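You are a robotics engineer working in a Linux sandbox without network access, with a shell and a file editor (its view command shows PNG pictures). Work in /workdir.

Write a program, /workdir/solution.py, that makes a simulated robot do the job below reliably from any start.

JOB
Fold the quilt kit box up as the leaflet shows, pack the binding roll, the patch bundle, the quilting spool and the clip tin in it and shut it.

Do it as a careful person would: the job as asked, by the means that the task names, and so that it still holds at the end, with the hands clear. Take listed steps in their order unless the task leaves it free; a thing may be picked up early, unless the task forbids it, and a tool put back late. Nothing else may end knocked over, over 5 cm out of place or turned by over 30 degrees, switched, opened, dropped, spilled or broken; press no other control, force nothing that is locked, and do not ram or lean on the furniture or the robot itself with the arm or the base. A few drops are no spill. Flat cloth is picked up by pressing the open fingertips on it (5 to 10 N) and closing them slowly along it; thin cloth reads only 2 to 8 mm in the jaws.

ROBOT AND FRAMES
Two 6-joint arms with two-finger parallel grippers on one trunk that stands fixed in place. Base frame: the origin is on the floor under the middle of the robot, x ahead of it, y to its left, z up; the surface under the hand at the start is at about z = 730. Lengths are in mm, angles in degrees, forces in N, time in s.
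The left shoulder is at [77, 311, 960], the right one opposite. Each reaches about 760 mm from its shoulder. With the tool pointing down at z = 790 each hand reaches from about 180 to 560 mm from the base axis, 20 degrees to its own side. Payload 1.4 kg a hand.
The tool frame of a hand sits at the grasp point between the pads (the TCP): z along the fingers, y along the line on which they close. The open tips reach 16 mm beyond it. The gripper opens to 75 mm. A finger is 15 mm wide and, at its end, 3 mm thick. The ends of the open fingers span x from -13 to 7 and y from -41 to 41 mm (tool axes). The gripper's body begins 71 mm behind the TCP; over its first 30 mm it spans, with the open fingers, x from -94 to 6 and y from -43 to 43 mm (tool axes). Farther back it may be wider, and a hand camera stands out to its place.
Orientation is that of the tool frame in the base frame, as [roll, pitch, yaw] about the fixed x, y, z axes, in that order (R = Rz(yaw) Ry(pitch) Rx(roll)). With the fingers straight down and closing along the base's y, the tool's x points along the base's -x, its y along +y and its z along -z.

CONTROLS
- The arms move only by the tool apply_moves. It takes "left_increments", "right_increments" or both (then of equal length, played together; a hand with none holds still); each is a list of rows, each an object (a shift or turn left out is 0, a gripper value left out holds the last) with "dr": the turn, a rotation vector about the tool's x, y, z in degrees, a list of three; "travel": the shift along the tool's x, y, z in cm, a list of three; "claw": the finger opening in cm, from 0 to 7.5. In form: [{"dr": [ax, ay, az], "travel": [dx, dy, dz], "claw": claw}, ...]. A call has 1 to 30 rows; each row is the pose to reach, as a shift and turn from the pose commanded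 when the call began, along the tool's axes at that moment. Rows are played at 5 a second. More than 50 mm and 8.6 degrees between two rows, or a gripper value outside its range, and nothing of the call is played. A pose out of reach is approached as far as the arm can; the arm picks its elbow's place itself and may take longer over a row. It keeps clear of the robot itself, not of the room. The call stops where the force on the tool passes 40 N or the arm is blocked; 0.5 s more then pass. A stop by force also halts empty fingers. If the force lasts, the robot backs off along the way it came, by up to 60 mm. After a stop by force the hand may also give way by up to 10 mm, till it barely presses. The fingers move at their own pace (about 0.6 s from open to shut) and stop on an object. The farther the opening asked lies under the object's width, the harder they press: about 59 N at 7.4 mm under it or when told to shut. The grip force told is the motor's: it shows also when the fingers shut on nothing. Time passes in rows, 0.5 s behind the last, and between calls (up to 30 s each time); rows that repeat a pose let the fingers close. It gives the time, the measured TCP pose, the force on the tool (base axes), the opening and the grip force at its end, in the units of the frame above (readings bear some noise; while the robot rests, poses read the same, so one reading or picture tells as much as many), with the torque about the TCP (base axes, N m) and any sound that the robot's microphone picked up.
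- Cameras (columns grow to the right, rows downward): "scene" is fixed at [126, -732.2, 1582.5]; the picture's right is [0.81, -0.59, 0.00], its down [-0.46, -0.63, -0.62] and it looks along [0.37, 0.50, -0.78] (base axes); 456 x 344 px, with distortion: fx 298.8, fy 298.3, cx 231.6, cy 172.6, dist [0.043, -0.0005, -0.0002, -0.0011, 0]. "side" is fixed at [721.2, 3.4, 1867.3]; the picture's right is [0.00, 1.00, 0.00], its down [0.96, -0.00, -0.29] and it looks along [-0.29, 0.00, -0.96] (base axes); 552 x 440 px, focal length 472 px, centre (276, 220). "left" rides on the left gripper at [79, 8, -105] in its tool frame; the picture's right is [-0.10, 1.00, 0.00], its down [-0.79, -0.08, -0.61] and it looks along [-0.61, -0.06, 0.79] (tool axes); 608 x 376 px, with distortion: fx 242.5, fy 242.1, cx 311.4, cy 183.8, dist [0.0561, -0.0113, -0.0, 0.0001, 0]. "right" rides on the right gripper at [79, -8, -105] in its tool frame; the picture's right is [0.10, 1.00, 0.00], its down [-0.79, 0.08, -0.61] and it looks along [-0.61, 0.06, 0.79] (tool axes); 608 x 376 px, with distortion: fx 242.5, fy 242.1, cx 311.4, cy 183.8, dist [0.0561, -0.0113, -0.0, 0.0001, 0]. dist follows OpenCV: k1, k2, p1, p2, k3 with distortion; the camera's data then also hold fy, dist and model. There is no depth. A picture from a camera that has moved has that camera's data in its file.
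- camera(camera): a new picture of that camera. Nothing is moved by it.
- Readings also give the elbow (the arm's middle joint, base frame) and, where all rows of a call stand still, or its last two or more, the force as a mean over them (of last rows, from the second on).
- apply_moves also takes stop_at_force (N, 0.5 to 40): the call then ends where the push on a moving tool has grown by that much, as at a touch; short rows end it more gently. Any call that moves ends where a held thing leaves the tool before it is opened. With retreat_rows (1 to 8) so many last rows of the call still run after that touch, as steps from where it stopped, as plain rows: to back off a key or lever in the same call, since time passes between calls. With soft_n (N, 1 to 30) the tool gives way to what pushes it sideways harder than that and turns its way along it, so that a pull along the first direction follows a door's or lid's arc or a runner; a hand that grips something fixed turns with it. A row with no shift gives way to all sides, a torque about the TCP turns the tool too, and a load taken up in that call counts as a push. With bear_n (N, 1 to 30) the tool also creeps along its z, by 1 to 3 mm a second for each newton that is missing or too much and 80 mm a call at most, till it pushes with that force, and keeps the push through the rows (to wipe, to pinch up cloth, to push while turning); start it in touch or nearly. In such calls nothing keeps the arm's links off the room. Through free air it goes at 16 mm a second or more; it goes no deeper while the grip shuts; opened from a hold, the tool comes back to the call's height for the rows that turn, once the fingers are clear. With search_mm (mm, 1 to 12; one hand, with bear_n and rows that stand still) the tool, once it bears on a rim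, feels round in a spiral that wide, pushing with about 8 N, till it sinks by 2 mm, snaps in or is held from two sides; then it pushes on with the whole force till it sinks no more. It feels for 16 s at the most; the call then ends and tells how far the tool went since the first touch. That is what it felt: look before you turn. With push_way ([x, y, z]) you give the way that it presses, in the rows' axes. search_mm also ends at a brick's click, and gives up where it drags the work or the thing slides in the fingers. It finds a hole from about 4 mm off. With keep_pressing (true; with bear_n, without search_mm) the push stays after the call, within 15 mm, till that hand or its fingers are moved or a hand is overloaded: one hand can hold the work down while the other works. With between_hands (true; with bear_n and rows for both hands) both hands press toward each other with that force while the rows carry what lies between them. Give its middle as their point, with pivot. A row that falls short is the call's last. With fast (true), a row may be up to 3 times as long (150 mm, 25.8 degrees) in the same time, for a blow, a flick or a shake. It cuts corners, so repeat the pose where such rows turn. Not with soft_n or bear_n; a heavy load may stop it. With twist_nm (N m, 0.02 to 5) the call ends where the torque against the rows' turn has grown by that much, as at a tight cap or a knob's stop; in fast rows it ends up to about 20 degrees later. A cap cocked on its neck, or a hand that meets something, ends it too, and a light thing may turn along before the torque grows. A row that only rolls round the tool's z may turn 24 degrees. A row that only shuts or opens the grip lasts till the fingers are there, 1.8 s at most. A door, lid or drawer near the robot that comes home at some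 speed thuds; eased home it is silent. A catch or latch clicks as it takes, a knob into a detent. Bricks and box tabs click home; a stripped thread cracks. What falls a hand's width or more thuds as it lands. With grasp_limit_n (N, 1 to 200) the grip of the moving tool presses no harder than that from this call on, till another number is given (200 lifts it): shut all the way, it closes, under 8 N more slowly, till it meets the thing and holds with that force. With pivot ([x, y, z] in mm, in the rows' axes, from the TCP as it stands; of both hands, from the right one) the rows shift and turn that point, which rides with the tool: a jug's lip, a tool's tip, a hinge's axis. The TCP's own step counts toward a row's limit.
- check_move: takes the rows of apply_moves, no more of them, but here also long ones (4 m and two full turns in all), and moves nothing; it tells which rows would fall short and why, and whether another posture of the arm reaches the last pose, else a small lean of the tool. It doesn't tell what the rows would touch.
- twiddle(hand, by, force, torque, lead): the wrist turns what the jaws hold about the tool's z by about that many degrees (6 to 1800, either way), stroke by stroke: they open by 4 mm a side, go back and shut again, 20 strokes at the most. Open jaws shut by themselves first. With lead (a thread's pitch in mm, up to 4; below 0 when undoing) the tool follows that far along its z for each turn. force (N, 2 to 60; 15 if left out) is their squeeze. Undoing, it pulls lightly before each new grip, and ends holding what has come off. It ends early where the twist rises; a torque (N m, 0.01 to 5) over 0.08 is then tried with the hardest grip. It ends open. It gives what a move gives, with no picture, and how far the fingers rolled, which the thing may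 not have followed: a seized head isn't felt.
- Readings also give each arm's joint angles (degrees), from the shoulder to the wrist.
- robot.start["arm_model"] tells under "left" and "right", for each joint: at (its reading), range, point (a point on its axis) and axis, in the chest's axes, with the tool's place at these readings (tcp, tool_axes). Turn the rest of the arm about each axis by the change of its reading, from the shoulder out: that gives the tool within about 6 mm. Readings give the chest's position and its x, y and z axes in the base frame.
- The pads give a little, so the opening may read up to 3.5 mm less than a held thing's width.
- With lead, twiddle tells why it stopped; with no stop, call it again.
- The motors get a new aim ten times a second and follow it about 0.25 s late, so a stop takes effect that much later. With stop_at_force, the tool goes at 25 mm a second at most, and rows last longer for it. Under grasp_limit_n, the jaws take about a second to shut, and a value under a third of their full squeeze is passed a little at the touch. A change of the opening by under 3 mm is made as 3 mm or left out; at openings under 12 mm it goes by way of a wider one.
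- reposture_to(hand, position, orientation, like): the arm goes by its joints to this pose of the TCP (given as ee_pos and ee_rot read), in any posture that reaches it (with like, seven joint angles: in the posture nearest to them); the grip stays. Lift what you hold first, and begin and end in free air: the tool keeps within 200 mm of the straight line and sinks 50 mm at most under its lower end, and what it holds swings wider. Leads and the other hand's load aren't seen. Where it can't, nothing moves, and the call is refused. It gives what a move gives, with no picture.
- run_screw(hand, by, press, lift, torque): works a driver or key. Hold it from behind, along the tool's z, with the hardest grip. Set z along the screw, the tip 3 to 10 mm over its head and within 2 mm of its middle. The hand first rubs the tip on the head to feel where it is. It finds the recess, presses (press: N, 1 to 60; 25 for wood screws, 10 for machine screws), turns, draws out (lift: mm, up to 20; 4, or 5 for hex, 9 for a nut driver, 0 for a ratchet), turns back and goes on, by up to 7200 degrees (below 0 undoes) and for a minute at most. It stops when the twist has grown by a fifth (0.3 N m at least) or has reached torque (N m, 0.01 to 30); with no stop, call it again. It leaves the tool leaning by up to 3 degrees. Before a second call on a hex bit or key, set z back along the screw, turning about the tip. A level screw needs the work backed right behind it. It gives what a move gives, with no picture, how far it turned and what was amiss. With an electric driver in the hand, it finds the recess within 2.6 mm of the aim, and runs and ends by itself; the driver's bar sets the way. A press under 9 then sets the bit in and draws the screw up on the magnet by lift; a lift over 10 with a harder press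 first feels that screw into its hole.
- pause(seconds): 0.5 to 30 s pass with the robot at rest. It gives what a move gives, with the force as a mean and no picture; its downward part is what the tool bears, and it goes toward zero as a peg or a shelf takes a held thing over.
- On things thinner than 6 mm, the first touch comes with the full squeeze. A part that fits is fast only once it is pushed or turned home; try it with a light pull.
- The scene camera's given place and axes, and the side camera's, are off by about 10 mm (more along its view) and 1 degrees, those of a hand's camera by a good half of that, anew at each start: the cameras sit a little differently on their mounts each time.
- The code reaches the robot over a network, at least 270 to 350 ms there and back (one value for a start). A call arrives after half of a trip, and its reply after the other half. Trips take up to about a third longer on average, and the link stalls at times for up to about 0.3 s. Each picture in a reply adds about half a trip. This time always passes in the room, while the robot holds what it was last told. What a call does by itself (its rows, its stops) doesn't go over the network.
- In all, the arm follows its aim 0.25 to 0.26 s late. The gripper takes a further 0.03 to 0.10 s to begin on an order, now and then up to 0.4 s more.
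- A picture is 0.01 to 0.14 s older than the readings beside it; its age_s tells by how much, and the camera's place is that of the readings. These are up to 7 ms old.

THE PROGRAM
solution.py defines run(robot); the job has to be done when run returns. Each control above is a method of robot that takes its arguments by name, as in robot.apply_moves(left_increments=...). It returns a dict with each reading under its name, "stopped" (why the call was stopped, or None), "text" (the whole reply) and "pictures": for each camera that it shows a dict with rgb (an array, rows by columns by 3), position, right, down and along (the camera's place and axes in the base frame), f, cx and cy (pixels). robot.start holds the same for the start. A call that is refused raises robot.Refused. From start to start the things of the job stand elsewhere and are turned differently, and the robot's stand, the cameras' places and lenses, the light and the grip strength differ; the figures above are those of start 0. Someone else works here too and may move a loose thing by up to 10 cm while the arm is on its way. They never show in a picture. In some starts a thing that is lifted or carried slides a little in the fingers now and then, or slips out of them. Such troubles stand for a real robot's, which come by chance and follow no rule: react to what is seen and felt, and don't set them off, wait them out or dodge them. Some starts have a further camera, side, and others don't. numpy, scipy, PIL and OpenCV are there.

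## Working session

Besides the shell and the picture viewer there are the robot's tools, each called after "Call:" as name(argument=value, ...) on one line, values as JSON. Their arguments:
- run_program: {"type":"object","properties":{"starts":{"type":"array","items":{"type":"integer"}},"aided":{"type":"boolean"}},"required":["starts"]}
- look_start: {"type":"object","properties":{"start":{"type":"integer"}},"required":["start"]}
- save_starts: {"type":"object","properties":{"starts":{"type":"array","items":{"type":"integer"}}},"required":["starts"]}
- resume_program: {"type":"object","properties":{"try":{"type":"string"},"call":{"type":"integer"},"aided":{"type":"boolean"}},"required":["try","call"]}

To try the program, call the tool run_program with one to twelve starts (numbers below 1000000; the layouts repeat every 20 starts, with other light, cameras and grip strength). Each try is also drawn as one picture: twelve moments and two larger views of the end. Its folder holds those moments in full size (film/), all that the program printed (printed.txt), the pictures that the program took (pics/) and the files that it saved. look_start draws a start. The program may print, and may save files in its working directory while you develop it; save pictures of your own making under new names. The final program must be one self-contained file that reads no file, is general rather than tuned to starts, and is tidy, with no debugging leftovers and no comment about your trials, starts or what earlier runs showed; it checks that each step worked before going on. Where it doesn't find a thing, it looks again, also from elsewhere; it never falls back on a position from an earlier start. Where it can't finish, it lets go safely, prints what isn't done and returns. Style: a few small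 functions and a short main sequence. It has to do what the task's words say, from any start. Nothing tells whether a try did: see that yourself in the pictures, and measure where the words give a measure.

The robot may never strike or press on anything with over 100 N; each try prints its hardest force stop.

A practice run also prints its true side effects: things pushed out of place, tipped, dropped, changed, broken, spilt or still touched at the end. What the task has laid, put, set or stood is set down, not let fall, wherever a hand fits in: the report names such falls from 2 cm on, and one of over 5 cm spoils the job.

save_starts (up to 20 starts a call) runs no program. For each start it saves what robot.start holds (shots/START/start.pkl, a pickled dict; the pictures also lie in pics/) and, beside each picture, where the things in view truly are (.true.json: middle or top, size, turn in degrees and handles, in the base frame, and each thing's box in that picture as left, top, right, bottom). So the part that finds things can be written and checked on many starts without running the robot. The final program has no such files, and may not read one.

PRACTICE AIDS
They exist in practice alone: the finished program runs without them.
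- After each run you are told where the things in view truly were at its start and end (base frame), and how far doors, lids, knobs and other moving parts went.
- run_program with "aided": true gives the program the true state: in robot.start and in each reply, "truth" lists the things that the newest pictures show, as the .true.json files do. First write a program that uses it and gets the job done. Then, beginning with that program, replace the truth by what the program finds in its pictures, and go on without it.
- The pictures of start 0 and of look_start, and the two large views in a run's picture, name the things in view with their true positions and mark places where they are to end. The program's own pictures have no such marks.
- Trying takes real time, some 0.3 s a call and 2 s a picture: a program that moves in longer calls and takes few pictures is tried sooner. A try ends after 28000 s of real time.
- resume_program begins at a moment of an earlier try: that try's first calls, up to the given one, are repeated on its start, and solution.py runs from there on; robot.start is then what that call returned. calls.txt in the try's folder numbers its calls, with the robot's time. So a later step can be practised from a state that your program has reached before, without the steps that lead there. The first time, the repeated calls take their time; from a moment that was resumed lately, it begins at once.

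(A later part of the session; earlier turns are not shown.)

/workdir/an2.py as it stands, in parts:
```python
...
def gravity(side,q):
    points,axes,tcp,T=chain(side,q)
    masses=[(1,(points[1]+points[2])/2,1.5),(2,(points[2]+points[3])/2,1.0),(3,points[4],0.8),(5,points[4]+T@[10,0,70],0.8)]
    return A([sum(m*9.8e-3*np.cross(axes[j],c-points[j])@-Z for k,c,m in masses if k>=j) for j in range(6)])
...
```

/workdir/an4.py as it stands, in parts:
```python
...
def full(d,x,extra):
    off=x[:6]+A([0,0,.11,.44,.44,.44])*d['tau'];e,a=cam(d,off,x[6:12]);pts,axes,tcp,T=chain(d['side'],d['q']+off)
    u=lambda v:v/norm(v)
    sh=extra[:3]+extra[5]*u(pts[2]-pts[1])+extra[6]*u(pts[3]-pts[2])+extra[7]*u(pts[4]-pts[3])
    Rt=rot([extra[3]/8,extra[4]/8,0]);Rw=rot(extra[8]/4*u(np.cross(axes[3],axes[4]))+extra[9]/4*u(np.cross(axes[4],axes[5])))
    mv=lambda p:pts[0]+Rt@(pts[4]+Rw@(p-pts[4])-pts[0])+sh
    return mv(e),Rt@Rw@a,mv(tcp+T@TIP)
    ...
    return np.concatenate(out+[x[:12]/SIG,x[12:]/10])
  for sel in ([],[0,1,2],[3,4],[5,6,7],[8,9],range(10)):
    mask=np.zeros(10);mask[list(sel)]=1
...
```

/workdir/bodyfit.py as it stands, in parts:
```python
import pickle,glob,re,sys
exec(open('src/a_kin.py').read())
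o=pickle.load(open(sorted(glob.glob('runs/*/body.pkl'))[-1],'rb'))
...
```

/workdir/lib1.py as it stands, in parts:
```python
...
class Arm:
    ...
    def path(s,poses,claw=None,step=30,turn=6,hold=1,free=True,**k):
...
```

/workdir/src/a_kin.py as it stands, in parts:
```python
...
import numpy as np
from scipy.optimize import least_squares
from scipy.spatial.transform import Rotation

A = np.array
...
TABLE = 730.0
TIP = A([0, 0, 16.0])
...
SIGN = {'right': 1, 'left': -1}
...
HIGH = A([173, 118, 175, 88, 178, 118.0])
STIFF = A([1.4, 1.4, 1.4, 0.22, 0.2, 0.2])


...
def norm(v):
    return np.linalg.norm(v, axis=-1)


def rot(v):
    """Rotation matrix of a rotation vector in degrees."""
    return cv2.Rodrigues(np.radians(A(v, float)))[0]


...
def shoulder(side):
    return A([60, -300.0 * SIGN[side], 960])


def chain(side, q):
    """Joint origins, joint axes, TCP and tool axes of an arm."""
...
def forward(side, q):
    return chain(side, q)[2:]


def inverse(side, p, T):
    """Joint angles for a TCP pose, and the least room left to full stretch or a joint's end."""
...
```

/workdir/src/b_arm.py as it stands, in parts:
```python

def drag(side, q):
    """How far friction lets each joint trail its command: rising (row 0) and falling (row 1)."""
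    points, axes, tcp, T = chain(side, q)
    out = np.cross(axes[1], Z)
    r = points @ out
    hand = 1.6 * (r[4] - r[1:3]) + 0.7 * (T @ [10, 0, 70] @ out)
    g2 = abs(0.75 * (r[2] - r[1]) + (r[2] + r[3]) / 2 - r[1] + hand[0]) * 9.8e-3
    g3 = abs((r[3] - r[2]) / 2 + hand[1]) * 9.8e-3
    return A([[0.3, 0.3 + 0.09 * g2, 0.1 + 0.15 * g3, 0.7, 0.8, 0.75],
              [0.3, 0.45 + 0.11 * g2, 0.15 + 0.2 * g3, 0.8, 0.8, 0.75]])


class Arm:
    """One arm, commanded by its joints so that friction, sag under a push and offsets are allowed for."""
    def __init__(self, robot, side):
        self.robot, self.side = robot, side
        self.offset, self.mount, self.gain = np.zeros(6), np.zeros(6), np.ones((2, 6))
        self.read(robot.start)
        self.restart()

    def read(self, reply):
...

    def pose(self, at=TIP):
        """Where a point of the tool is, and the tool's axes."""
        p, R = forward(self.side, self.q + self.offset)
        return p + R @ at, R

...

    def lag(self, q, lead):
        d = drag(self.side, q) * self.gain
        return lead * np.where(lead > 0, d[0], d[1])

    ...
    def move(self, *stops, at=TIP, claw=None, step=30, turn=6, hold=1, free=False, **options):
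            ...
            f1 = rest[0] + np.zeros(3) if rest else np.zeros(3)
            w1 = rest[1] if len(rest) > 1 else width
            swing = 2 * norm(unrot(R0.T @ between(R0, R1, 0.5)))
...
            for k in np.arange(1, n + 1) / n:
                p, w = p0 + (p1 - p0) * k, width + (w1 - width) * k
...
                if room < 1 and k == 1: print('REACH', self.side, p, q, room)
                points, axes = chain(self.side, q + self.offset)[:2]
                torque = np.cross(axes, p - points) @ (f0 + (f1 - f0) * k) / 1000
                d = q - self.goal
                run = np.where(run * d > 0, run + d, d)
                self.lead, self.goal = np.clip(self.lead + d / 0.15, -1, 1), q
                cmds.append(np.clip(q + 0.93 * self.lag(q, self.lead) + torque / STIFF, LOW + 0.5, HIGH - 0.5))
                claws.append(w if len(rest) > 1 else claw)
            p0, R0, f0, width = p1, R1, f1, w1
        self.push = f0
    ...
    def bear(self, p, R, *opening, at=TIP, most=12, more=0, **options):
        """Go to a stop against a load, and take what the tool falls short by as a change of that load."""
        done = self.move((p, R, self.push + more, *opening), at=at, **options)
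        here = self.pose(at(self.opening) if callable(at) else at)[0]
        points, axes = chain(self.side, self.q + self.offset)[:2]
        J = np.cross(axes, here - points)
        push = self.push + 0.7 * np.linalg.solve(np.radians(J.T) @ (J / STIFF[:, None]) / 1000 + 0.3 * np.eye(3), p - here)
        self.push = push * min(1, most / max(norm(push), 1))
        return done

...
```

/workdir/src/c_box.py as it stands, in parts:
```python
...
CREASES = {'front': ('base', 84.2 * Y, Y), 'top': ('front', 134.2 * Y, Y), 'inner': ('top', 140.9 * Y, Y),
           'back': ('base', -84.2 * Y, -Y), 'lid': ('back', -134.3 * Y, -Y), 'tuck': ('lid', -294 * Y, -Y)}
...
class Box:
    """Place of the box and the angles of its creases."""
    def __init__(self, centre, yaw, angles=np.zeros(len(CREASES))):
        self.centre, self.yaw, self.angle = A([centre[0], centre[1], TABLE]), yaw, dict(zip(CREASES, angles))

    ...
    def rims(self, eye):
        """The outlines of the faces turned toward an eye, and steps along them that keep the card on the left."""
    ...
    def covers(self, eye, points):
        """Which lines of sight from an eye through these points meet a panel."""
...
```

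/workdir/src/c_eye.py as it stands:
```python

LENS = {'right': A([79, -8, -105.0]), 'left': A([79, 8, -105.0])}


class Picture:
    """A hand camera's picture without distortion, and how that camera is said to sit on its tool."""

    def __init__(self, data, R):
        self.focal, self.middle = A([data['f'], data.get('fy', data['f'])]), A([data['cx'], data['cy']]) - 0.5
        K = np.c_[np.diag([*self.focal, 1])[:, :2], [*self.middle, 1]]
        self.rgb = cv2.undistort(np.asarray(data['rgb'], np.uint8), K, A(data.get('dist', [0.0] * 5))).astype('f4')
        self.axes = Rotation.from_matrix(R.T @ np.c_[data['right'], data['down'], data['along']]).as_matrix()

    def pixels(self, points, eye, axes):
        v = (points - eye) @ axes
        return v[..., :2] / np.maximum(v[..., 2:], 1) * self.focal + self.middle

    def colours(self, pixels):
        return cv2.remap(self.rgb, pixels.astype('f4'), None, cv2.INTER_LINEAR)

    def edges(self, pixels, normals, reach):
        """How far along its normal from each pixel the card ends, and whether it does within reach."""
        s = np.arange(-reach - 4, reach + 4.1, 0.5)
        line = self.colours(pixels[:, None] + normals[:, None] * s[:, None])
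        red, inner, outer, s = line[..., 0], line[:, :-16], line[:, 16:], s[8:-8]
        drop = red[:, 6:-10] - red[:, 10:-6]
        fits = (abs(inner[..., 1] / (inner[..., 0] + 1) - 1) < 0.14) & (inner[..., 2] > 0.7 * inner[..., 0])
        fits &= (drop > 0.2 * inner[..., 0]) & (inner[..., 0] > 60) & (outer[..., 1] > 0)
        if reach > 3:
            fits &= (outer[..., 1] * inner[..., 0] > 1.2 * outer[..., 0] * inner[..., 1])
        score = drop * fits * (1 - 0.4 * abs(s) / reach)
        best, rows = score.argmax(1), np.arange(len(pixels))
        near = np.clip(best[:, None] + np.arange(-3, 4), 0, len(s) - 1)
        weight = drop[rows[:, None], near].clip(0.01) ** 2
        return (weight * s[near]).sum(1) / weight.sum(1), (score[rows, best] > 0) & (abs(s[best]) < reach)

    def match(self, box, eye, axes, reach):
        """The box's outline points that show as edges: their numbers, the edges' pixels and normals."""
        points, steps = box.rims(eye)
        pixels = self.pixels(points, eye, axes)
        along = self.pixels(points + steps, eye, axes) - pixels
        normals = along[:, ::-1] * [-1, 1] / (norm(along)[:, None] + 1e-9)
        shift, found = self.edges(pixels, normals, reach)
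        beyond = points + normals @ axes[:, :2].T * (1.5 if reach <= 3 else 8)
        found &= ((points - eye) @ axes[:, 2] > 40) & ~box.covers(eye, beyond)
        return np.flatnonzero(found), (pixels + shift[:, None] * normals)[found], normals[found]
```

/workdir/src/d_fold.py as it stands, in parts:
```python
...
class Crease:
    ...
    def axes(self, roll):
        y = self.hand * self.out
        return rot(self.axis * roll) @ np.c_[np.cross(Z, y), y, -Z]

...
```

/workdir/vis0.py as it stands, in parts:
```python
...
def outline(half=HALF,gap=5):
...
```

```bash
cd /workdir && cp /tmp/D.pkl /tmp/D13.pkl; sed -i 's/for sel in (\[\],\[0,1,2\],\[3,4\],\[5,6,7\],\[8,9\],range(10))/for sel in ([],[0,1,2],[0,1,2,3,4],range(10))/' an4.py; for s in 16 15; do python3 an2.py runs/038_start$s/cal.pkl >/dev/null; cp /tmp/D.pkl /tmp/D$s.pkl; echo == $s; python3 an4.py | sed 's/  */ /g'; done
```

```text
== 16
right 227 [-0.5 0.7 -2. 2.2 -0.4 0.2 0.4 -4.3 -0.6 0.2 0.4 0.1] {}
right 78 [ 0.3 0.3 -0.6 1.1 -0.5 0.7 1.6 -3.3 -1.2 0.3 0.2 0.4] {'b.x': 6.0, 'b.y': -5.7, 'b.z': 2.3}
right 77 [ 0.3 0.4 -0.6 1.1 -0.4 0.7 1.6 -3.3 -1.3 0.3 0.2 0.3] {'b.x': 5.9, 'b.y': -5.7, 'b.z': 2.2, 't.x': 0.7, 't.y': -0.5}
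right 75 [ 0.3 0.4 -0.5 1. -0.4 0.7 1.5 -3.5 -1.4 0.3 0.2 0.3] {'b.x': 6.1, 'b.y': -5.8, 'b.z': 2.9, 't.x': 0.9, 't.y': -0.5, 'L1': -0.1, 'L2': 0.0, 'L3': 0.5, 'w.x': -0.5, 'w.y': -0.3}
left 285 [ 0.5 -0.5 0.5 -1.6 1.2 1.4 0.4 -5.3 3.9 -0.6 -0.5 0.5] {}
left 198 [-0.2 0.5 -0.5 -1.6 1. 0.5 -0.1 -6.9 5. -0.7 -0.4 0.2] {'b.x': -7.0, 'b.y': -1.0, 'b.z': 4.2}
left 150 [-0. 1. -0.6 -1.4 0.5 0.5 0.1 -7.1 4.9 -0.6 -0.4 -0.2] {'b.x': -6.6, 'b.y': -0.2, 'b.z': 2.7, 't.x': 1.1, 't.y': -6.5}
left 149 [-0. 0.9 -0.4 -1.6 0.5 0.6 0.1 -7. 4.8 -0.6 -0.4 -0.1] {'b.x': -6.7, 'b.y': 0.1, 'b.z': 4.8, 't.x': 1.2, 't.y': -6.6, 'L1': -0.4, 'L2': 1.1, 'L3': 1.3, 'w.x': 0.1, 'w.y': 0.2}
== 15
right 167 [ 0.6 -0.8 0.6 -1.5 1.9 0.1 6.8 1.5 -9.6 -0.4 0.1 0. ] {}
right 113 [ 0.7 0.1 0.2 -2. 1.9 0. 6.6 2.2 -8.6 -0.4 0.1 0.2] {'b.x': -2.5, 'b.y': -1.0, 'b.z': 4.9}
right 81 [ 0.6 1. -0.1 -1.9 1.8 -0.1 6.4 2.2 -8.6 -0.4 0.2 0.2] {'b.x': -3.6, 'b.y': -0.8, 'b.z': 4.0, 't.x': 0.1, 't.y': -6.6}
right 79 [ 0.6 0.9 0.1 -2.1 1.8 -0.1 6.4 2.1 -8.7 -0.4 0.2 0.2] {'b.x': -3.6, 'b.y': -0.8, 'b.z': 5.3, 't.x': 0.4, 't.y': -6.7, 'L1': 0.2, 'L2': 0.3, 'L3': 1.3, 'w.x': -0.4, 'w.y': -0.4}
left 429 [-1. 1.5 -3.1 4.3 0.9 2.3 -0.6 -4.7 6.2 -0.4 0.4 -0.5] {}
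left 159 [ 0.2 0.4 -0.3 2.8 1.3 3.2 1.5 -3.7 4.3 -0.1 0.2 -0.6] {'b.x': 14.5, 'b.y': -0.1, 'b.z': 2.2}
left 155 [ 0.3 0.5 -0.3 2.8 1.1 3.2 1.5 -3.6 4.3 -0.1 0.2 -0.7] {'b.x': 14.6, 'b.y': 0.1, 'b.z': 2.0, 't.x': 0.7, 't.y': -1.8}
left 146 [ 0.1 0.4 -0.4 2.9 1.1 3.5 1.3 -3.6 3.7 -0.1 0.2 -0.5] {'b.x': 15.4, 'b.y': -1.5, 'b.z': 2.5, 't.x': 1.1, 't.y': -1.5, 'L1': -2.1, 'L2': -0.7, 'L3': 0.2, 'w.x': 1.1, 'w.y': 0.2}
```

```bash
cd /workdir && cat >> src/c_eye.py <<'E'

    def fingertip(self, pixel):
        """The end of the dark finger that points up near a pixel, where it shows against the card."""
        u, v = np.round(pixel).astype(int)
        red = self.rgb[v - 45:v + 45, u - 40:u + 41, 0]
        finger = np.percentile(red[-8:], 10)
        count, labels, stats, _ = cv2.connectedComponentsWithStats((red < 1.45 * finger + 8).astype('u1'), connectivity=4)
        label = np.bincount(labels[-1], minlength=count + 1)[1:].argmax() + 1
        top = stats[min(label, count - 1), cv2.CC_STAT_TOP]
        columns = np.flatnonzero(labels[top] == label)
        if not (6 < top < 75 and 0 < len(columns) < 7 and 8 < columns.mean() < 72):
            return None
        left = int(columns.mean()) - 7
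        patch = red[top - 5:top + 6, left:left + 16]
        ground = np.median(patch[:3])
        if patch[:3].min() < max(0.85 * ground, 2.2 * finger) or patch[:, [0, -1]].min() < 0.75 * ground:
            return None
        dark = ((ground - patch) / (ground - finger)).clip(0, 1)
        dark[dark < 0.15] = 0
        middle = dark[4:9].sum(0) @ np.arange(16) / dark[4:9].sum()
        height = dark[:, int(middle):int(middle) + 2].max(1).sum()
        return A([u - 40 + left + middle, v - 45 + top + 5.5 - height])
E
cat > /tmp/t.py <<'E'
import sys;sys.path.insert(0,'/workdir')
from an1 import *
M={(13,'right'):[-4.3,.6,12.5,.2,-.1,-.05],(13,'left'):[-1.8,-3.9,-.8,-.25,.4,-.3],(16,'right'):[1.6,-3.3,-1.3,.3,.2,.3],(16,'left'):[.1,-7.1,4.9,-.6,-.4,-.2],(15,'right'):[6.4,2.2,-8.6,-.4,.2,.2],(15,'left'):[1.5,-3.6,4.3,-.1,.2,-.7]}
for (s,side),m in M.items():
    m=A(m);D=pickle.load(open(f'/tmp/D{s}.pkl','rb'));U={-1:[],1:[],0:[]}
    for d in D:
        if d['side']!=side: continue
        P=d['P'];P.__class__=Picture
        for k in ((-1,1) if d['w']>70 else (0,)):
            t=P.fingertip(P.pixels(A([6,k*38.5,16]),LENS[side],P.axes))
            if t is not None: U[k].append(t)
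    out=[]
    for k,u in U.items():
        if not u: continue
        ray=rot(m[3:])@P.axes@np.r_[(np.median(u,0)-P.middle)/P.focal,1];e=LENS[side]+m[:3]
        out.append((len(u),np.std(u,0).round(1).tolist(),(e+ray*(16-e[2])/ray[2])[:2].round(1).tolist()))
    print(s,side,out)
E
python3 /tmp/t.py
```

```text
13 right [(2, [0.0, 0.2], [5.5, -39.8]), (10, [0.1, 0.2], [4.6, 39.6]), (8, [0.1, 0.2], [5.2, -0.1])]
13 left [(14, [0.1, 0.3], [5.2, -40.7]), (6, [0.1, 0.3], [5.5, 38.9]), (8, [0.0, 0.1], [5.6, -0.7])]
16 right [(13, [0.2, 0.1], [6.3, -40.6]), (12, [0.1, 0.2], [5.8, 38.6]), (9, [0.2, 0.2], [6.1, -0.8])]
16 left [(11, [0.7, 3.5], [3.9, -41.5]), (7, [0.2, 0.1], [5.0, 38.6]), (7, [0.0, 0.2], [4.5, -1.4])]
15 right [(12, [0.1, 0.1], [6.0, -42.4]), (12, [0.0, 0.2], [6.9, 36.9]), (8, [0.2, 0.1], [6.5, -2.5])]
15 left [(13, [4.2, 3.1], [5.0, -40.7]), (8, [0.1, 0.1], [5.7, 38.4]), (7, [0.1, 0.2], [5.4, -1.0])]
```

```bash
cd /workdir
python3 - <<'E'
s=open('src/a_kin.py').read()
a=s.index('def drag(')
s=s[:a]+'''def gravity(side, q):
    """The torque of the arm's weight about each joint."""
    points, axes, _, T = chain(side, q)
    masses = [(1, 1.5, points[1:3].mean(0)), (2, 1.0, points[2:4].mean(0)), (3, 0.8, points[4]),
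              (5, 0.8, points[4] + T @ [10, 0, 70])]
    return sum(-9.8e-3 * kg * np.cross(axes, at - points)[:, 2] * (np.arange(6) <= link) for link, kg, at in masses)


def drag(side, q):
    """How far friction lets each joint trail its command: rising (row 0) and falling (row 1)."""
    g2, g3 = abs(gravity(side, q)[1:3])
    return A([[0.3, 0.3 + 0.09 * g2, 0.1 + 0.15 * g3, 0.7, 0.8, 0.75],
              [0.3, 0.45 + 0.11 * g2, 0.15 + 0.2 * g3, 0.8, 0.8, 0.75]])
'''
s=s.replace("STIFF = A([1.4, 1.4, 1.4, 0.22, 0.2, 0.2])","STIFF = A([1.4, 1.4, 1.4, 0.22, 0.2, 0.2])\nFLEX = A([0, 0, 0.11, 0.44, 0.44, 0.44])")
open('src/a_kin.py','w').write(s)
s=open('src/b_arm.py').read()
s=s.replace("self.offset, self.mount, self.gain = np.zeros(6), np.zeros(6), np.ones((2, 6))","self.error, self.gain = np.zeros(17), np.ones((2, 6))")
a=s.index('    def pose(');b=s.index('    def lag(')
s=s[:a]+'''    def place(self, q, error):
        """The true TCP and tool axes for joint readings, given the errors of the joints and of the arm's foot."""
        p, R = forward(self.side, q + error[:6] + FLEX * gravity(self.side, q))
        foot, lean = shoulder(self.side), rot([*error[9:11], 0])
        return foot + error[6:9] + lean @ (p - foot), lean @ R

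    def pose(self, at=TIP, error=None):
        """Where a point of the tool is, and the tool's axes."""
        p, R = self.place(self.q - 0.12 * (self.cmd - self.q), self.error if error is None else error)
        return p + R @ at, R

    def aim(self, at=TIP):
        """Where a point of the tool was last sent, and the tool's axes."""
        p, R = self.place(self.goal, self.error)
        return p + R @ at, R

    def solve(self, p, R, at=TIP):
        """The joint readings that put a point of the tool at p, and the room left in that posture."""
        foot, lean = shoulder(self.side), rot([*self.error[9:11], 0])
        q, room = inverse(self.side, foot + lean.T @ (p - R @ at - foot - self.error[6:9]), lean.T @ R)
        return q - self.error[:6] - FLEX * gravity(self.side, q), room

'''+s[b:]
s=s.replace("chain(self.side, q + self.offset)[:2]","chain(self.side, q + self.error[:6])[:2]").replace("chain(self.side, self.q + self.offset)[:2]","chain(self.side, self.q + self.error[:6])[:2]")
open('src/b_arm.py','w').write(s)
s=open('src/c_eye.py').read()
s=s.replace("LENS = {'right': A([79, -8, -105.0]), 'left': A([79, 8, -105.0])}\n\n\n","")
s=s.replace("def __init__(self, data, R):","def __init__(self, data, p, R):")
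s=s.replace("        self.axes = Rot","        self.lens = (data['position'] - p) @ R\n        self.axes = Rot")
s=s.replace('''    def edges(''','''    def kinds(self, pixels):
        """1 where a pixel has the card's colour, -1 where it has the table's, else 0."""
        r, g, b = np.moveaxis(self.colours(pixels) + 0.1, -1, 0)
        return 1.0 * ((abs(g / r - 1) < 0.14) & (b > 0.7 * r) & (r > 80)) - ((g > 1.2 * r) & (g > 1.04 * b) & (g > 25))

    def edges(''')
a=s.index('    def match(');b=s.index('    def fingertip(')
s=s[:a]+'''    def outline(self, box, eye, axes, gap):
        """The box's rim points that have no card just beyond them: their numbers, pixels and normals."""
        points, steps = box.rims(eye)
        pixels = self.pixels(points, eye, axes)
        along = self.pixels(points + steps, eye, axes) - pixels
        normals = along[:, ::-1] * [-1, 1] / (norm(along)[:, None] + 1e-9)
        free = ((points - eye) @ axes[:, 2] > 40) & ~box.covers(eye, points + normals @ axes[:, :2].T * gap)
        return np.flatnonzero(free), pixels[free], normals[free]

    def agreement(self, box, eye, axes, margin=3):
        """How many points of the box's outline the picture bears out, and how many it denies."""
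        _, pixels, normals = self.outline(box, eye, axes, 8)
        if not len(pixels):
            return 0, 0
        inner, outer = self.kinds(A([pixels - margin * normals, pixels + (margin + 2) * normals]))
        return ((inner > 0) & (outer < 0)).sum(), ((inner < 0) | (inner > 0) & (outer > 0)).sum()

    def search(self, box, eye, axes, turns):
        """The place and turn on the table at which the box covers the card in the picture best."""
        grid = np.dstack([*np.mgrid[-40:880:4, -900:460:4], np.full((230, 340), TABLE)])
        seen = self.kinds(self.pixels(grid, eye, axes)) * ((grid - eye) @ axes[:, 2] > 40)
        best = -np.inf, None
        for turn in turns:
            turned = Box(box.centre, box.yaw + turn, box.angle.values())
            patch = np.dstack([*np.mgrid[-280:281:4, -380:241:4], np.zeros((141, 156))])
            card = turned.covers(eye, (box.centre + patch).reshape(-1, 3)).reshape(141, 156).astype('u1')
            band = cv2.dilate(card, np.ones((13, 13))) - card
            score = cv2.matchTemplate(seen.astype('f4'), (card / card.sum() - band / band.sum()).astype('f4'), cv2.TM_CCORR)
            i, j = np.unravel_index(score.argmax(), score.shape)
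            best = max(best, (score[i, j], (*grid[i + 70, j + 95, :2], turned.yaw)))
        return A(best[1])

'''+s[b:]
open('src/c_eye.py','w').write(s)
s=open('src/c_box.py').read()
s=s.replace("dict(zip(CREASES, angles))","dict(zip(CREASES, angles))")
open('src/c_box.py','w').write(s)
E
cat > src/c_world.py <<'E'


ARM_DOUBT = A([0.6, 0.8, 0.6, 2.2, 1.5, 2.5, 8, 4, 4, 0.2, 0.5, 5, 4, 7, 0.4, 0.4, 0.4])
SHAKE = A([0.7, 0.7, 0.7, 0.12, 0.12, 0.12])
PARTS = {'right': slice(17, 34), 'left': slice(34, 51)}


class World:
    """One running estimate of the box's place, its creases' angles and the errors of both arms and their cameras."""

    def __init__(self, robot):
        self.robot, self.right, self.left = robot, Arm(robot, 'right'), Arm(robot, 'left')
        self.x = np.r_[420.0, -190, -12, np.zeros(48)]
        self.P = np.diag(np.r_[100, 100, 30, np.full(14, 0.1), ARM_DOUBT, ARM_DOUBT] ** 2)

    @property
    def box(self):
        return Box(self.x[:2], self.x[2], self.x[3:17])

    def expect(self, crease, angle, doubt=10):
        i = 3 + list(CREASES).index(crease)
        self.x[i], self.P[i], self.P[:, i] = angle, 0, 0
        self.P[i, i] = doubt ** 2

    def loosen(self, mm=8, to=None):
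        """Allow for the box having slid, or having been led to a new place."""
        self.P[:3, :3] += np.diag([mm, mm, mm / 4]) ** 2
        if to:
            self.x[:3] = *to.centre[:2], to.yaw

    def camera(self, arm, picture, x):
        error = x[PARTS[arm.side]]
        eye, R = arm.pose(picture.lens + error[11:14], error)
        shake = x[51:] if len(x) > 51 else np.zeros(6)
        return eye + shake[:3], rot(shake[3:]) @ R @ rot(error[14:]) @ picture.axes

    def fit(self, arm, picture, start, P, reaches):
        """The estimate that best joins what was known with the edges and fingertips in a picture."""
        prior, tips = np.r_[start, np.zeros(6)], picture.fingertips(arm.opening)
        x, known = prior, np.linalg.inv(block_diag(P, np.diag(SHAKE ** 2)))
        for reach in reaches:
            eye, axes = self.camera(arm, picture, x)
            index, pixels, normals = picture.outline(Box(x[:2], x[2], x[3:17]), eye, axes, 8 if reach > 3 else 1.5)
            if len(index) < 20:
                return None
            shift, found = picture.edges(pixels, normals, reach)
            index, edges, normals = index[found], (pixels + shift[:, None] * normals)[found], normals[found]

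            def misses(x):
                mount = x[PARTS[arm.side]][11:]
                points = Box(x[:2], x[2], x[3:17]).rims(eye)[0][index]
                off = picture.pixels(points, *self.camera(arm, picture, x)) - edges
                ends = [picture.pixels(p, picture.lens + mount[:3], rot(mount[3:]) @ picture.axes) - uv for p, uv in tips]
                return np.concatenate([(off * normals).sum(1), *ends])

            miss, J, scale = misses(x), np.zeros((len(edges) + 2 * len(tips), 57)), max(reach / 4, 0.8)
            for i in np.r_[:17, PARTS[arm.side], 51:57]:
                J[:, i] = (misses(x + 0.01 * np.eye(57)[i]) - miss) / 0.01
            step, weight = np.zeros(57), np.full(len(miss), 0.3 / scale ** 2)
            for _ in range(6):
                information = known + J.T * weight @ J
                step = np.linalg.solve(information, known @ (prior - x) - J.T * weight @ miss)
                weight = 1 / (scale ** 2 + (miss + J @ step) ** 2)
            x = x + step
        borne, denied = picture.agreement(Box(x[:2], x[2], x[3:17]), *self.camera(arm, picture, x))
        return x[:51], np.linalg.inv(information)[:51, :51], borne, denied

    def look(self, arm, wide=False):
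        """Bring the estimate up to date with a picture from a hand. False where it doesn't show the box."""
        picture = Picture(self.robot.camera(camera=arm.side)['pictures'][arm.side], *forward(arm.side, arm.q))
        self.picture = picture
        for anew in (False, True)[wide:]:
            x, P = self.x.copy(), self.P.copy()
            if anew:
                x[:3] = picture.search(self.box, *self.camera(arm, picture, x), range(-48, 49, 4))
                P[:3, :3] += np.diag([40, 40, 10]) ** 2
            result = self.fit(arm, picture, x, P, (36, 20, 10, 5, 3, 3))
            seen(self, arm, picture, result)
            if result and result[2] >= 30 and result[3] < 0.2 * result[2]:
                self.x, self.P = result[:2]
                self.right.error, self.left.error = self.x[PARTS['right']], self.x[PARTS['left']]
                return True
        return False
E
python3 - <<'E'
s=open('/workdir/src/c_eye.py').read()
s+='''
    def fingertips(self, opening):
        """The ends of the wide open fingers in the tool's frame, each with its pixel."""
        ends = [A([5.6, way * 39.6, 16]) for way in (-1, 1) if opening > 74.4]
        pairs = [(end, self.fingertip(self.pixels(end, self.lens, self.axes))) for end in ends]
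        return [pair for pair in pairs if pair[1] is not None]
'''
open('/workdir/src/c_eye.py','w').write(s)
s=open('/workdir/src/a_kin.py').read()
s=s.replace("from scipy.optimize import least_squares\n","from scipy.linalg import block_diag\nfrom scipy.optimize import least_squares\n")
open('/workdir/src/a_kin.py','w').write(s)
E
cat > an5.py <<'E'
import pickle,sys,glob,time
for f in sorted(glob.glob('/workdir/src/[a-c]_*.py')): exec(open(f).read())
np.set_printoptions(precision=1,suppress=True,linewidth=170)
class Fake:
    def camera(s,camera): return {'pictures':{camera:s.pic}}
def Arm_init(s,robot,side): s.side=side;s.error=np.zeros(17)
Arm.__init__=Arm_init
def seen(w,arm,pic,r): print(r and r[2:] and (int(r[2]),int(r[3])),end='')
for st in (13,16,15):
    D=pickle.load(open(f'/tmp/D{st}.pkl','rb'));rb=Fake();w=World(rb);first=True
    for side in SIGN:
        arm=getattr(w,side);S=[d for d in D if d['side']==side and d['tag']=='free'];t=time.time()
        if side=='left': w.loosen(10)
        for n,d in enumerate(S[:6]):
            arm.q,arm.cmd,arm.opening,rb.pic=d['q'],d['cmd'],d['w'],d['pic'];ok=w.look(arm,first);first&=not ok
        print('\n',st,side,arm.error,'box',w.x[:3],d['box'][0][:2],round(d['box'][1],1),round(time.time()-t))
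        E=[]
        for d in S[6:]:
            m=d['m']
            if not m: continue
            arm.q,arm.cmd=d['q'],d['cmd'];P=Picture(d['pic'],*forward(side,d['q']));e,a=w.camera(arm,P,w.x);tip=arm.pose()[0]
            true=rot(-d['box'][1]*Z)@(m['eye']+m['axes']@a.T@(tip-e)-d['box'][0]);E.append(true-rot(-w.x[2]*Z)@(tip-w.box.centre))
        print('  tip error mean',np.mean(E,0),'rms',np.sqrt(np.mean(A(E)**2,0)))
E
python3 an5.py | sed 's/  */ /g'
```

```text
Traceback (most recent call last):
  File "<stdin>", line 2, in <module>
ValueError: substring not found
Traceback (most recent call last):
  File "/workdir/an5.py", line 15, in <module>
    arm.q,arm.cmd,arm.opening,rb.pic=d['q'],d['cmd'],d['w'],d['pic'];ok=w.look(arm,first);first&=not ok
                                                                        ~~~~~~^^^^^^^^^^^
  File "<string>", line 70, in look
TypeError: Picture.__init__() takes 3 positional arguments but 4 were given
```

```bash
cd /workdir && ls src && cat src/a_kin.py && cat src/b_arm.py
```

```text
a_kin.py
b_arm.py
c_box.py
c_eye.py
c_world.py
d_fold.py
e_walls.py
x_dev.py
import cv2
import numpy as np
from scipy.linalg import block_diag
from scipy.optimize import least_squares
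from scipy.spatial.transform import Rotation

A = np.array
X, Y, Z = np.eye(3)
TABLE = 730.0
TIP = A([0, 0, 16.0])
DOWN = np.diag([-1.0, 1, -1])
WRIST = A([44, 0, 166.3])
SIGN = {'right': 1, 'left': -1}
LOW = A([-148, -88, 2, -88, 2, -118.0])
HIGH = A([173, 118, 175, 88, 178, 118.0])
STIFF = A([1.4, 1.4, 1.4, 0.22, 0.2, 0.2])


def sin(a):
    return np.sin(np.radians(a))


def cos(a):
    return np.cos(np.radians(a))


def atan(y, x):
    return np.degrees(np.arctan2(y, x))


def norm(v):
    return np.linalg.norm(v, axis=-1)


def rot(v):
    """Rotation matrix of a rotation vector in degrees."""
    return cv2.Rodrigues(np.radians(A(v, float)))[0]


def unrot(R):
    return np.degrees(Rotation.from_matrix(R).as_rotvec())


def heading(a):
    return A([cos(a), sin(a), 0])


def tool(yaw, tilt=0, toward=None):
    """Tool pointing down and turned by yaw, its tip then swung by tilt toward a heading."""
    toward = yaw if toward is None else toward
    return rot(-tilt * heading(toward + 90)) @ rot(yaw * Z) @ DOWN


def between(R0, R1, k):
    """Tool axes part of the way from R0 to R1, turning so that the wrist never passes its back side."""
    parts = []
    for R in (R0, R1):
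        tilt = np.cross(-Z, R[:, 2])
        tilt *= atan(norm(tilt), -R[2, 2]) / max(norm(tilt), 1e-9)
        parts.append(np.r_[tilt, atan(*(rot(-tilt) @ R @ DOWN)[1::-1, 0])])
    v = parts[0] + (parts[1] - parts[0]) * k
    return rot(v[:3]) @ rot(v[3] * Z) @ DOWN


def shoulder(side):
    return A([60, -300.0 * SIGN[side], 960])


def chain(side, q):
    """Joint origins, joint axes, TCP and tool axes of an arm."""
    s, base = SIGN[side], shoulder(side)
    R = rot(s * q[0] * Z)
    p1 = base + 20 * R[:, 0]
    p2 = p1 + R @ rot(q[1] * Y) @ [0, 0, 264]
    p3 = p2 + R @ rot((q[1] + q[2]) * Y) @ [-60, 0, 245]
    R4 = R @ rot((q[1] + q[2] + q[3]) * Y)
    wrist = p3 + 74 * R4[:, 2]
    T = R4 @ rot(s * (q[4] - 90) * X) @ rot(s * q[5] * Z)
    axes = A([s * Z, R[:, 1], R[:, 1], R[:, 1], s * R4[:, 0], s * T[:, 2]])
    return A([base, p1, p2, p3, wrist, wrist]), axes, wrist + T @ WRIST, T


def forward(side, q):
    return chain(side, q)[2:]


def inverse(side, p, T):
    """Joint angles for a TCP pose, and the least room left to full stretch or a joint's end."""
    s, w = SIGN[side], p - T @ WRIST - shoulder(side)
    a = atan(w[1], w[0])
    M = rot(-a * Z) @ T
    pitch = atan(M[0, 2], M[2, 2]) % 360
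    r, h = np.hypot(w[0], w[1]) - 20 - 74 * sin(pitch), w[2] - 74 * cos(pitch)
    d, upper, fore = np.hypot(r, h), 264, np.hypot(60, 245)
    bend = np.degrees(np.arccos(np.clip((d * d - upper ** 2 - fore ** 2) / (2 * upper * fore), -1, 1)))
    q2 = atan(r, h) - atan(fore * sin(bend), upper + fore * cos(bend))
    q3 = bend + atan(60, 245)
    q5 = 90 - s * np.degrees(np.arcsin(np.clip(M[1, 2], -1, 1)))
    q = A([s * a, q2, q3, pitch - q2 - q3, q5, s * atan(M[1, 0], M[1, 1])])
    return q, min(upper + fore - d, (q - LOW).min(), (HIGH - q).min())


def drag(side, q):
    """How far friction lets each joint trail its command: rising (row 0) and falling (row 1)."""
    points, axes, tcp, T = chain(side, q)
    out = np.cross(axes[1], Z)
    r = points @ out
    hand = 1.6 * (r[4] - r[1:3]) + 0.7 * (T @ [10, 0, 70] @ out)
    g2 = abs(0.75 * (r[2] - r[1]) + (r[2] + r[3]) / 2 - r[1] + hand[0]) * 9.8e-3
    g3 = abs((r[3] - r[2]) / 2 + hand[1]) * 9.8e-3
    return A([[0.3, 0.3 + 0.09 * g2, 0.1 + 0.15 * g3, 0.7, 0.8, 0.75],
              [0.3, 0.45 + 0.11 * g2, 0.15 + 0.2 * g3, 0.8, 0.8, 0.75]])


class Arm:
    """One arm, commanded by its joints so that friction, sag under a push and offsets are allowed for."""

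    def __init__(self, robot, side):
        self.robot, self.side = robot, side
        self.offset, self.mount, self.gain = np.zeros(6), np.zeros(6), np.ones((2, 6))
        self.read(robot.start)
        self.restart()

    def read(self, reply):
        side = self.side
        self.reply, self.opening = reply, reply[side + '_opening']
        self.squeeze = reply[side + '_gripper_force']
        q = np.delete(A(reply[side + '_joint angles']), 2)
        points, axes, p, R = chain(side, q)
        seen = Rotation.from_euler('xyz', reply[side + '_ee_rot'], degrees=True).as_matrix()
        J = np.r_[np.radians(np.cross(axes, p - points)).T, axes.T, np.eye(6)]
        error = np.r_[reply[side + '_ee_pos'] - p, unrot(seen @ R.T), np.zeros(6)]
        self.q = q + np.linalg.lstsq(J, error, rcond=None)[0]

    def restart(self):
        """Make the place where the arm stands its commanded one."""
        p, R = forward(self.side, self.q)
        self.cmd, self.goal, self.lead, self.push = self.q, self.q, np.zeros(6), np.zeros(3)
        angles = Rotation.from_matrix(R).as_euler('xyz', degrees=True)
        try:
            self.read(self.robot.reposture_to(hand=self.side, position=p.tolist(), orientation=angles.tolist(),
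                                              like=np.insert(self.q, 2, 0).tolist()))
        except self.robot.Refused:
            pass

    def pose(self, at=TIP):
        """Where a point of the tool is, and the tool's axes."""
        p, R = forward(self.side, self.q + self.offset)
        return p + R @ at, R

    def aim(self, at=TIP):
        """Where a point of the tool was last sent, and the tool's axes."""
        p, R = forward(self.side, self.goal + self.offset)
        return p + R @ at, R

    def solve(self, p, R, at=TIP):
        q, room = inverse(self.side, p - R @ at, R)
        return q - self.offset, room

    def lag(self, q, lead):
        d = drag(self.side, q) * self.gain
        return lead * np.where(lead > 0, d[0], d[1])

    def learn(self, moved):
        d = drag(self.side, self.q)
        for j in np.flatnonzero(moved):
            k = int(self.lead[j] < 0)
            seen = (self.cmd[j] - self.q[j]) * np.sign(self.lead[j]) / d[k, j]
            self.gain[k, j] += 0.5 * (np.clip(seen, 0.4, 1.8) - self.gain[k, j])

    def play(self, cmds, claws, **options):
        """Play joint commands, one or more rows each. False if the robot cut them short."""
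        rows, last = [], self.cmd
        for cmd, claw in zip(cmds, claws):
            (p0, R0), (p1, R1) = forward(self.side, last), forward(self.side, cmd)
            n = int(max(norm(p1 - p0) / 46, norm(unrot(R0.T @ R1)) / 7.8, abs(cmd - last).max() / 14)) + 1
            rows += [(last + (cmd - last) * (i + 1) / n, claw) for i in range(n)]
            last = cmd
        for i in range(0, len(rows), 30):
            p0, R0 = forward(self.side, self.cmd)
            steps = []
            for self.cmd, claw in rows[i:i + 30]:
                p, R = forward(self.side, self.cmd)
                steps.append({'dr': unrot(R0.T @ R).tolist(), 'travel': (R0.T @ (p - p0) / 10).tolist()})
                if claw is not None:
                    steps[-1]['claw'] = float(np.clip(claw, 0, 75)) / 10
            self.read(self.robot.apply_moves(**{self.side + '_increments': steps}, **options))
            note(self)
            if self.reply['stopped'] or 'out of reach' in self.reply['text']:
                self.restart()
                return False
        return True

    def move(self, *stops, at=TIP, claw=None, step=30, turn=6, hold=1, free=False, **options):
        """Lead a point of the tool through stops (place, axes, force to push with[, opening]).

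        A stop may leave out the force. With an opening, the fingers follow it and 'at' is a function of it.
        """
        width = self.opening
        point = at if callable(at) else lambda w: at
        (p0, R0), f0, start = self.aim(point(width)), self.push, self.q
        run, cmds, claws = np.zeros(6), [], []
        for p1, R1, *rest in stops:
            f1 = rest[0] + np.zeros(3) if rest else np.zeros(3)
            w1 = rest[1] if len(rest) > 1 else width
            swing = 2 * norm(unrot(R0.T @ between(R0, R1, 0.5)))
            n = int(max(norm(p1 - p0) / step, swing / turn, norm(f1 - f0) / 4, abs(w1 - width) / 8) - 0.01) + 1
            for k in np.arange(1, n + 1) / n:
                p, w = p0 + (p1 - p0) * k, width + (w1 - width) * k
                q, room = self.solve(p, between(R0, R1, k), point(w))
                if room < 1 and k == 1: print('REACH', self.side, p, q, room)
                points, axes = chain(self.side, q + self.offset)[:2]
                torque = np.cross(axes, p - points) @ (f0 + (f1 - f0) * k) / 1000
                d = q - self.goal
                run = np.where(run * d > 0, run + d, d)
                self.lead, self.goal = np.clip(self.lead + d / 0.15, -1, 1), q
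                cmds.append(np.clip(q + 0.93 * self.lag(q, self.lead) + torque / STIFF, LOW + 0.5, HIGH - 0.5))
                claws.append(w if len(rest) > 1 else claw)
            p0, R0, f0, width = p1, R1, f1, w1
        self.push = f0
        done = self.play(cmds + cmds[-1:] * hold, claws + claws[-1:] * hold, **options)
        if done and free:
            self.learn((abs(run) > 0.6) & (abs(self.q - start) > 0.2) & (abs(self.lead) > 0.9))
        return done

    def bear(self, p, R, *opening, at=TIP, most=12, more=0, **options):
        """Go to a stop against a load, and take what the tool falls short by as a change of that load."""
        done = self.move((p, R, self.push + more, *opening), at=at, **options)
        here = self.pose(at(self.opening) if callable(at) else at)[0]
        points, axes = chain(self.side, self.q + self.offset)[:2]
        J = np.cross(axes, here - points)
        push = self.push + 0.7 * np.linalg.solve(np.radians(J.T) @ (J / STIFF[:, None]) / 1000 + 0.3 * np.eye(3), p - here)
        self.push = push * min(1, most / max(norm(push), 1))
        return done

    def settle(self, within=1.0):
        """In free air, work off what friction has left of the last move."""
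        for _ in range(3):
            (p, R), (p1, R1) = self.pose(), self.aim()
            if norm(p - p1) < within and norm(unrot(R.T @ R1)) < within:
                return
            error, start = self.goal - self.q, self.q
            way, off = np.sign(error), abs(error) > [0.05, 0.06, 0.06, 0.12, 0.15, 0.3]
            lag = abs(self.lag(self.goal, way))
            lead = np.maximum(0.8 * lag, np.minimum((self.cmd - self.q) * way, 1.5 * lag) - 0.25 * abs(error))
            cmd, self.lead = np.where(off, self.goal + way * lead, self.cmd), np.where(off, way, self.lead)
            self.play([(self.cmd + cmd) / 2, cmd, cmd], [None] * 3)
            self.learn(off & ((self.q - start) * way > 0.12))

    def grip(self, width, force=200):
        self.play([self.cmd] * 2, [width] * 2, grasp_limit_n=float(force))
```

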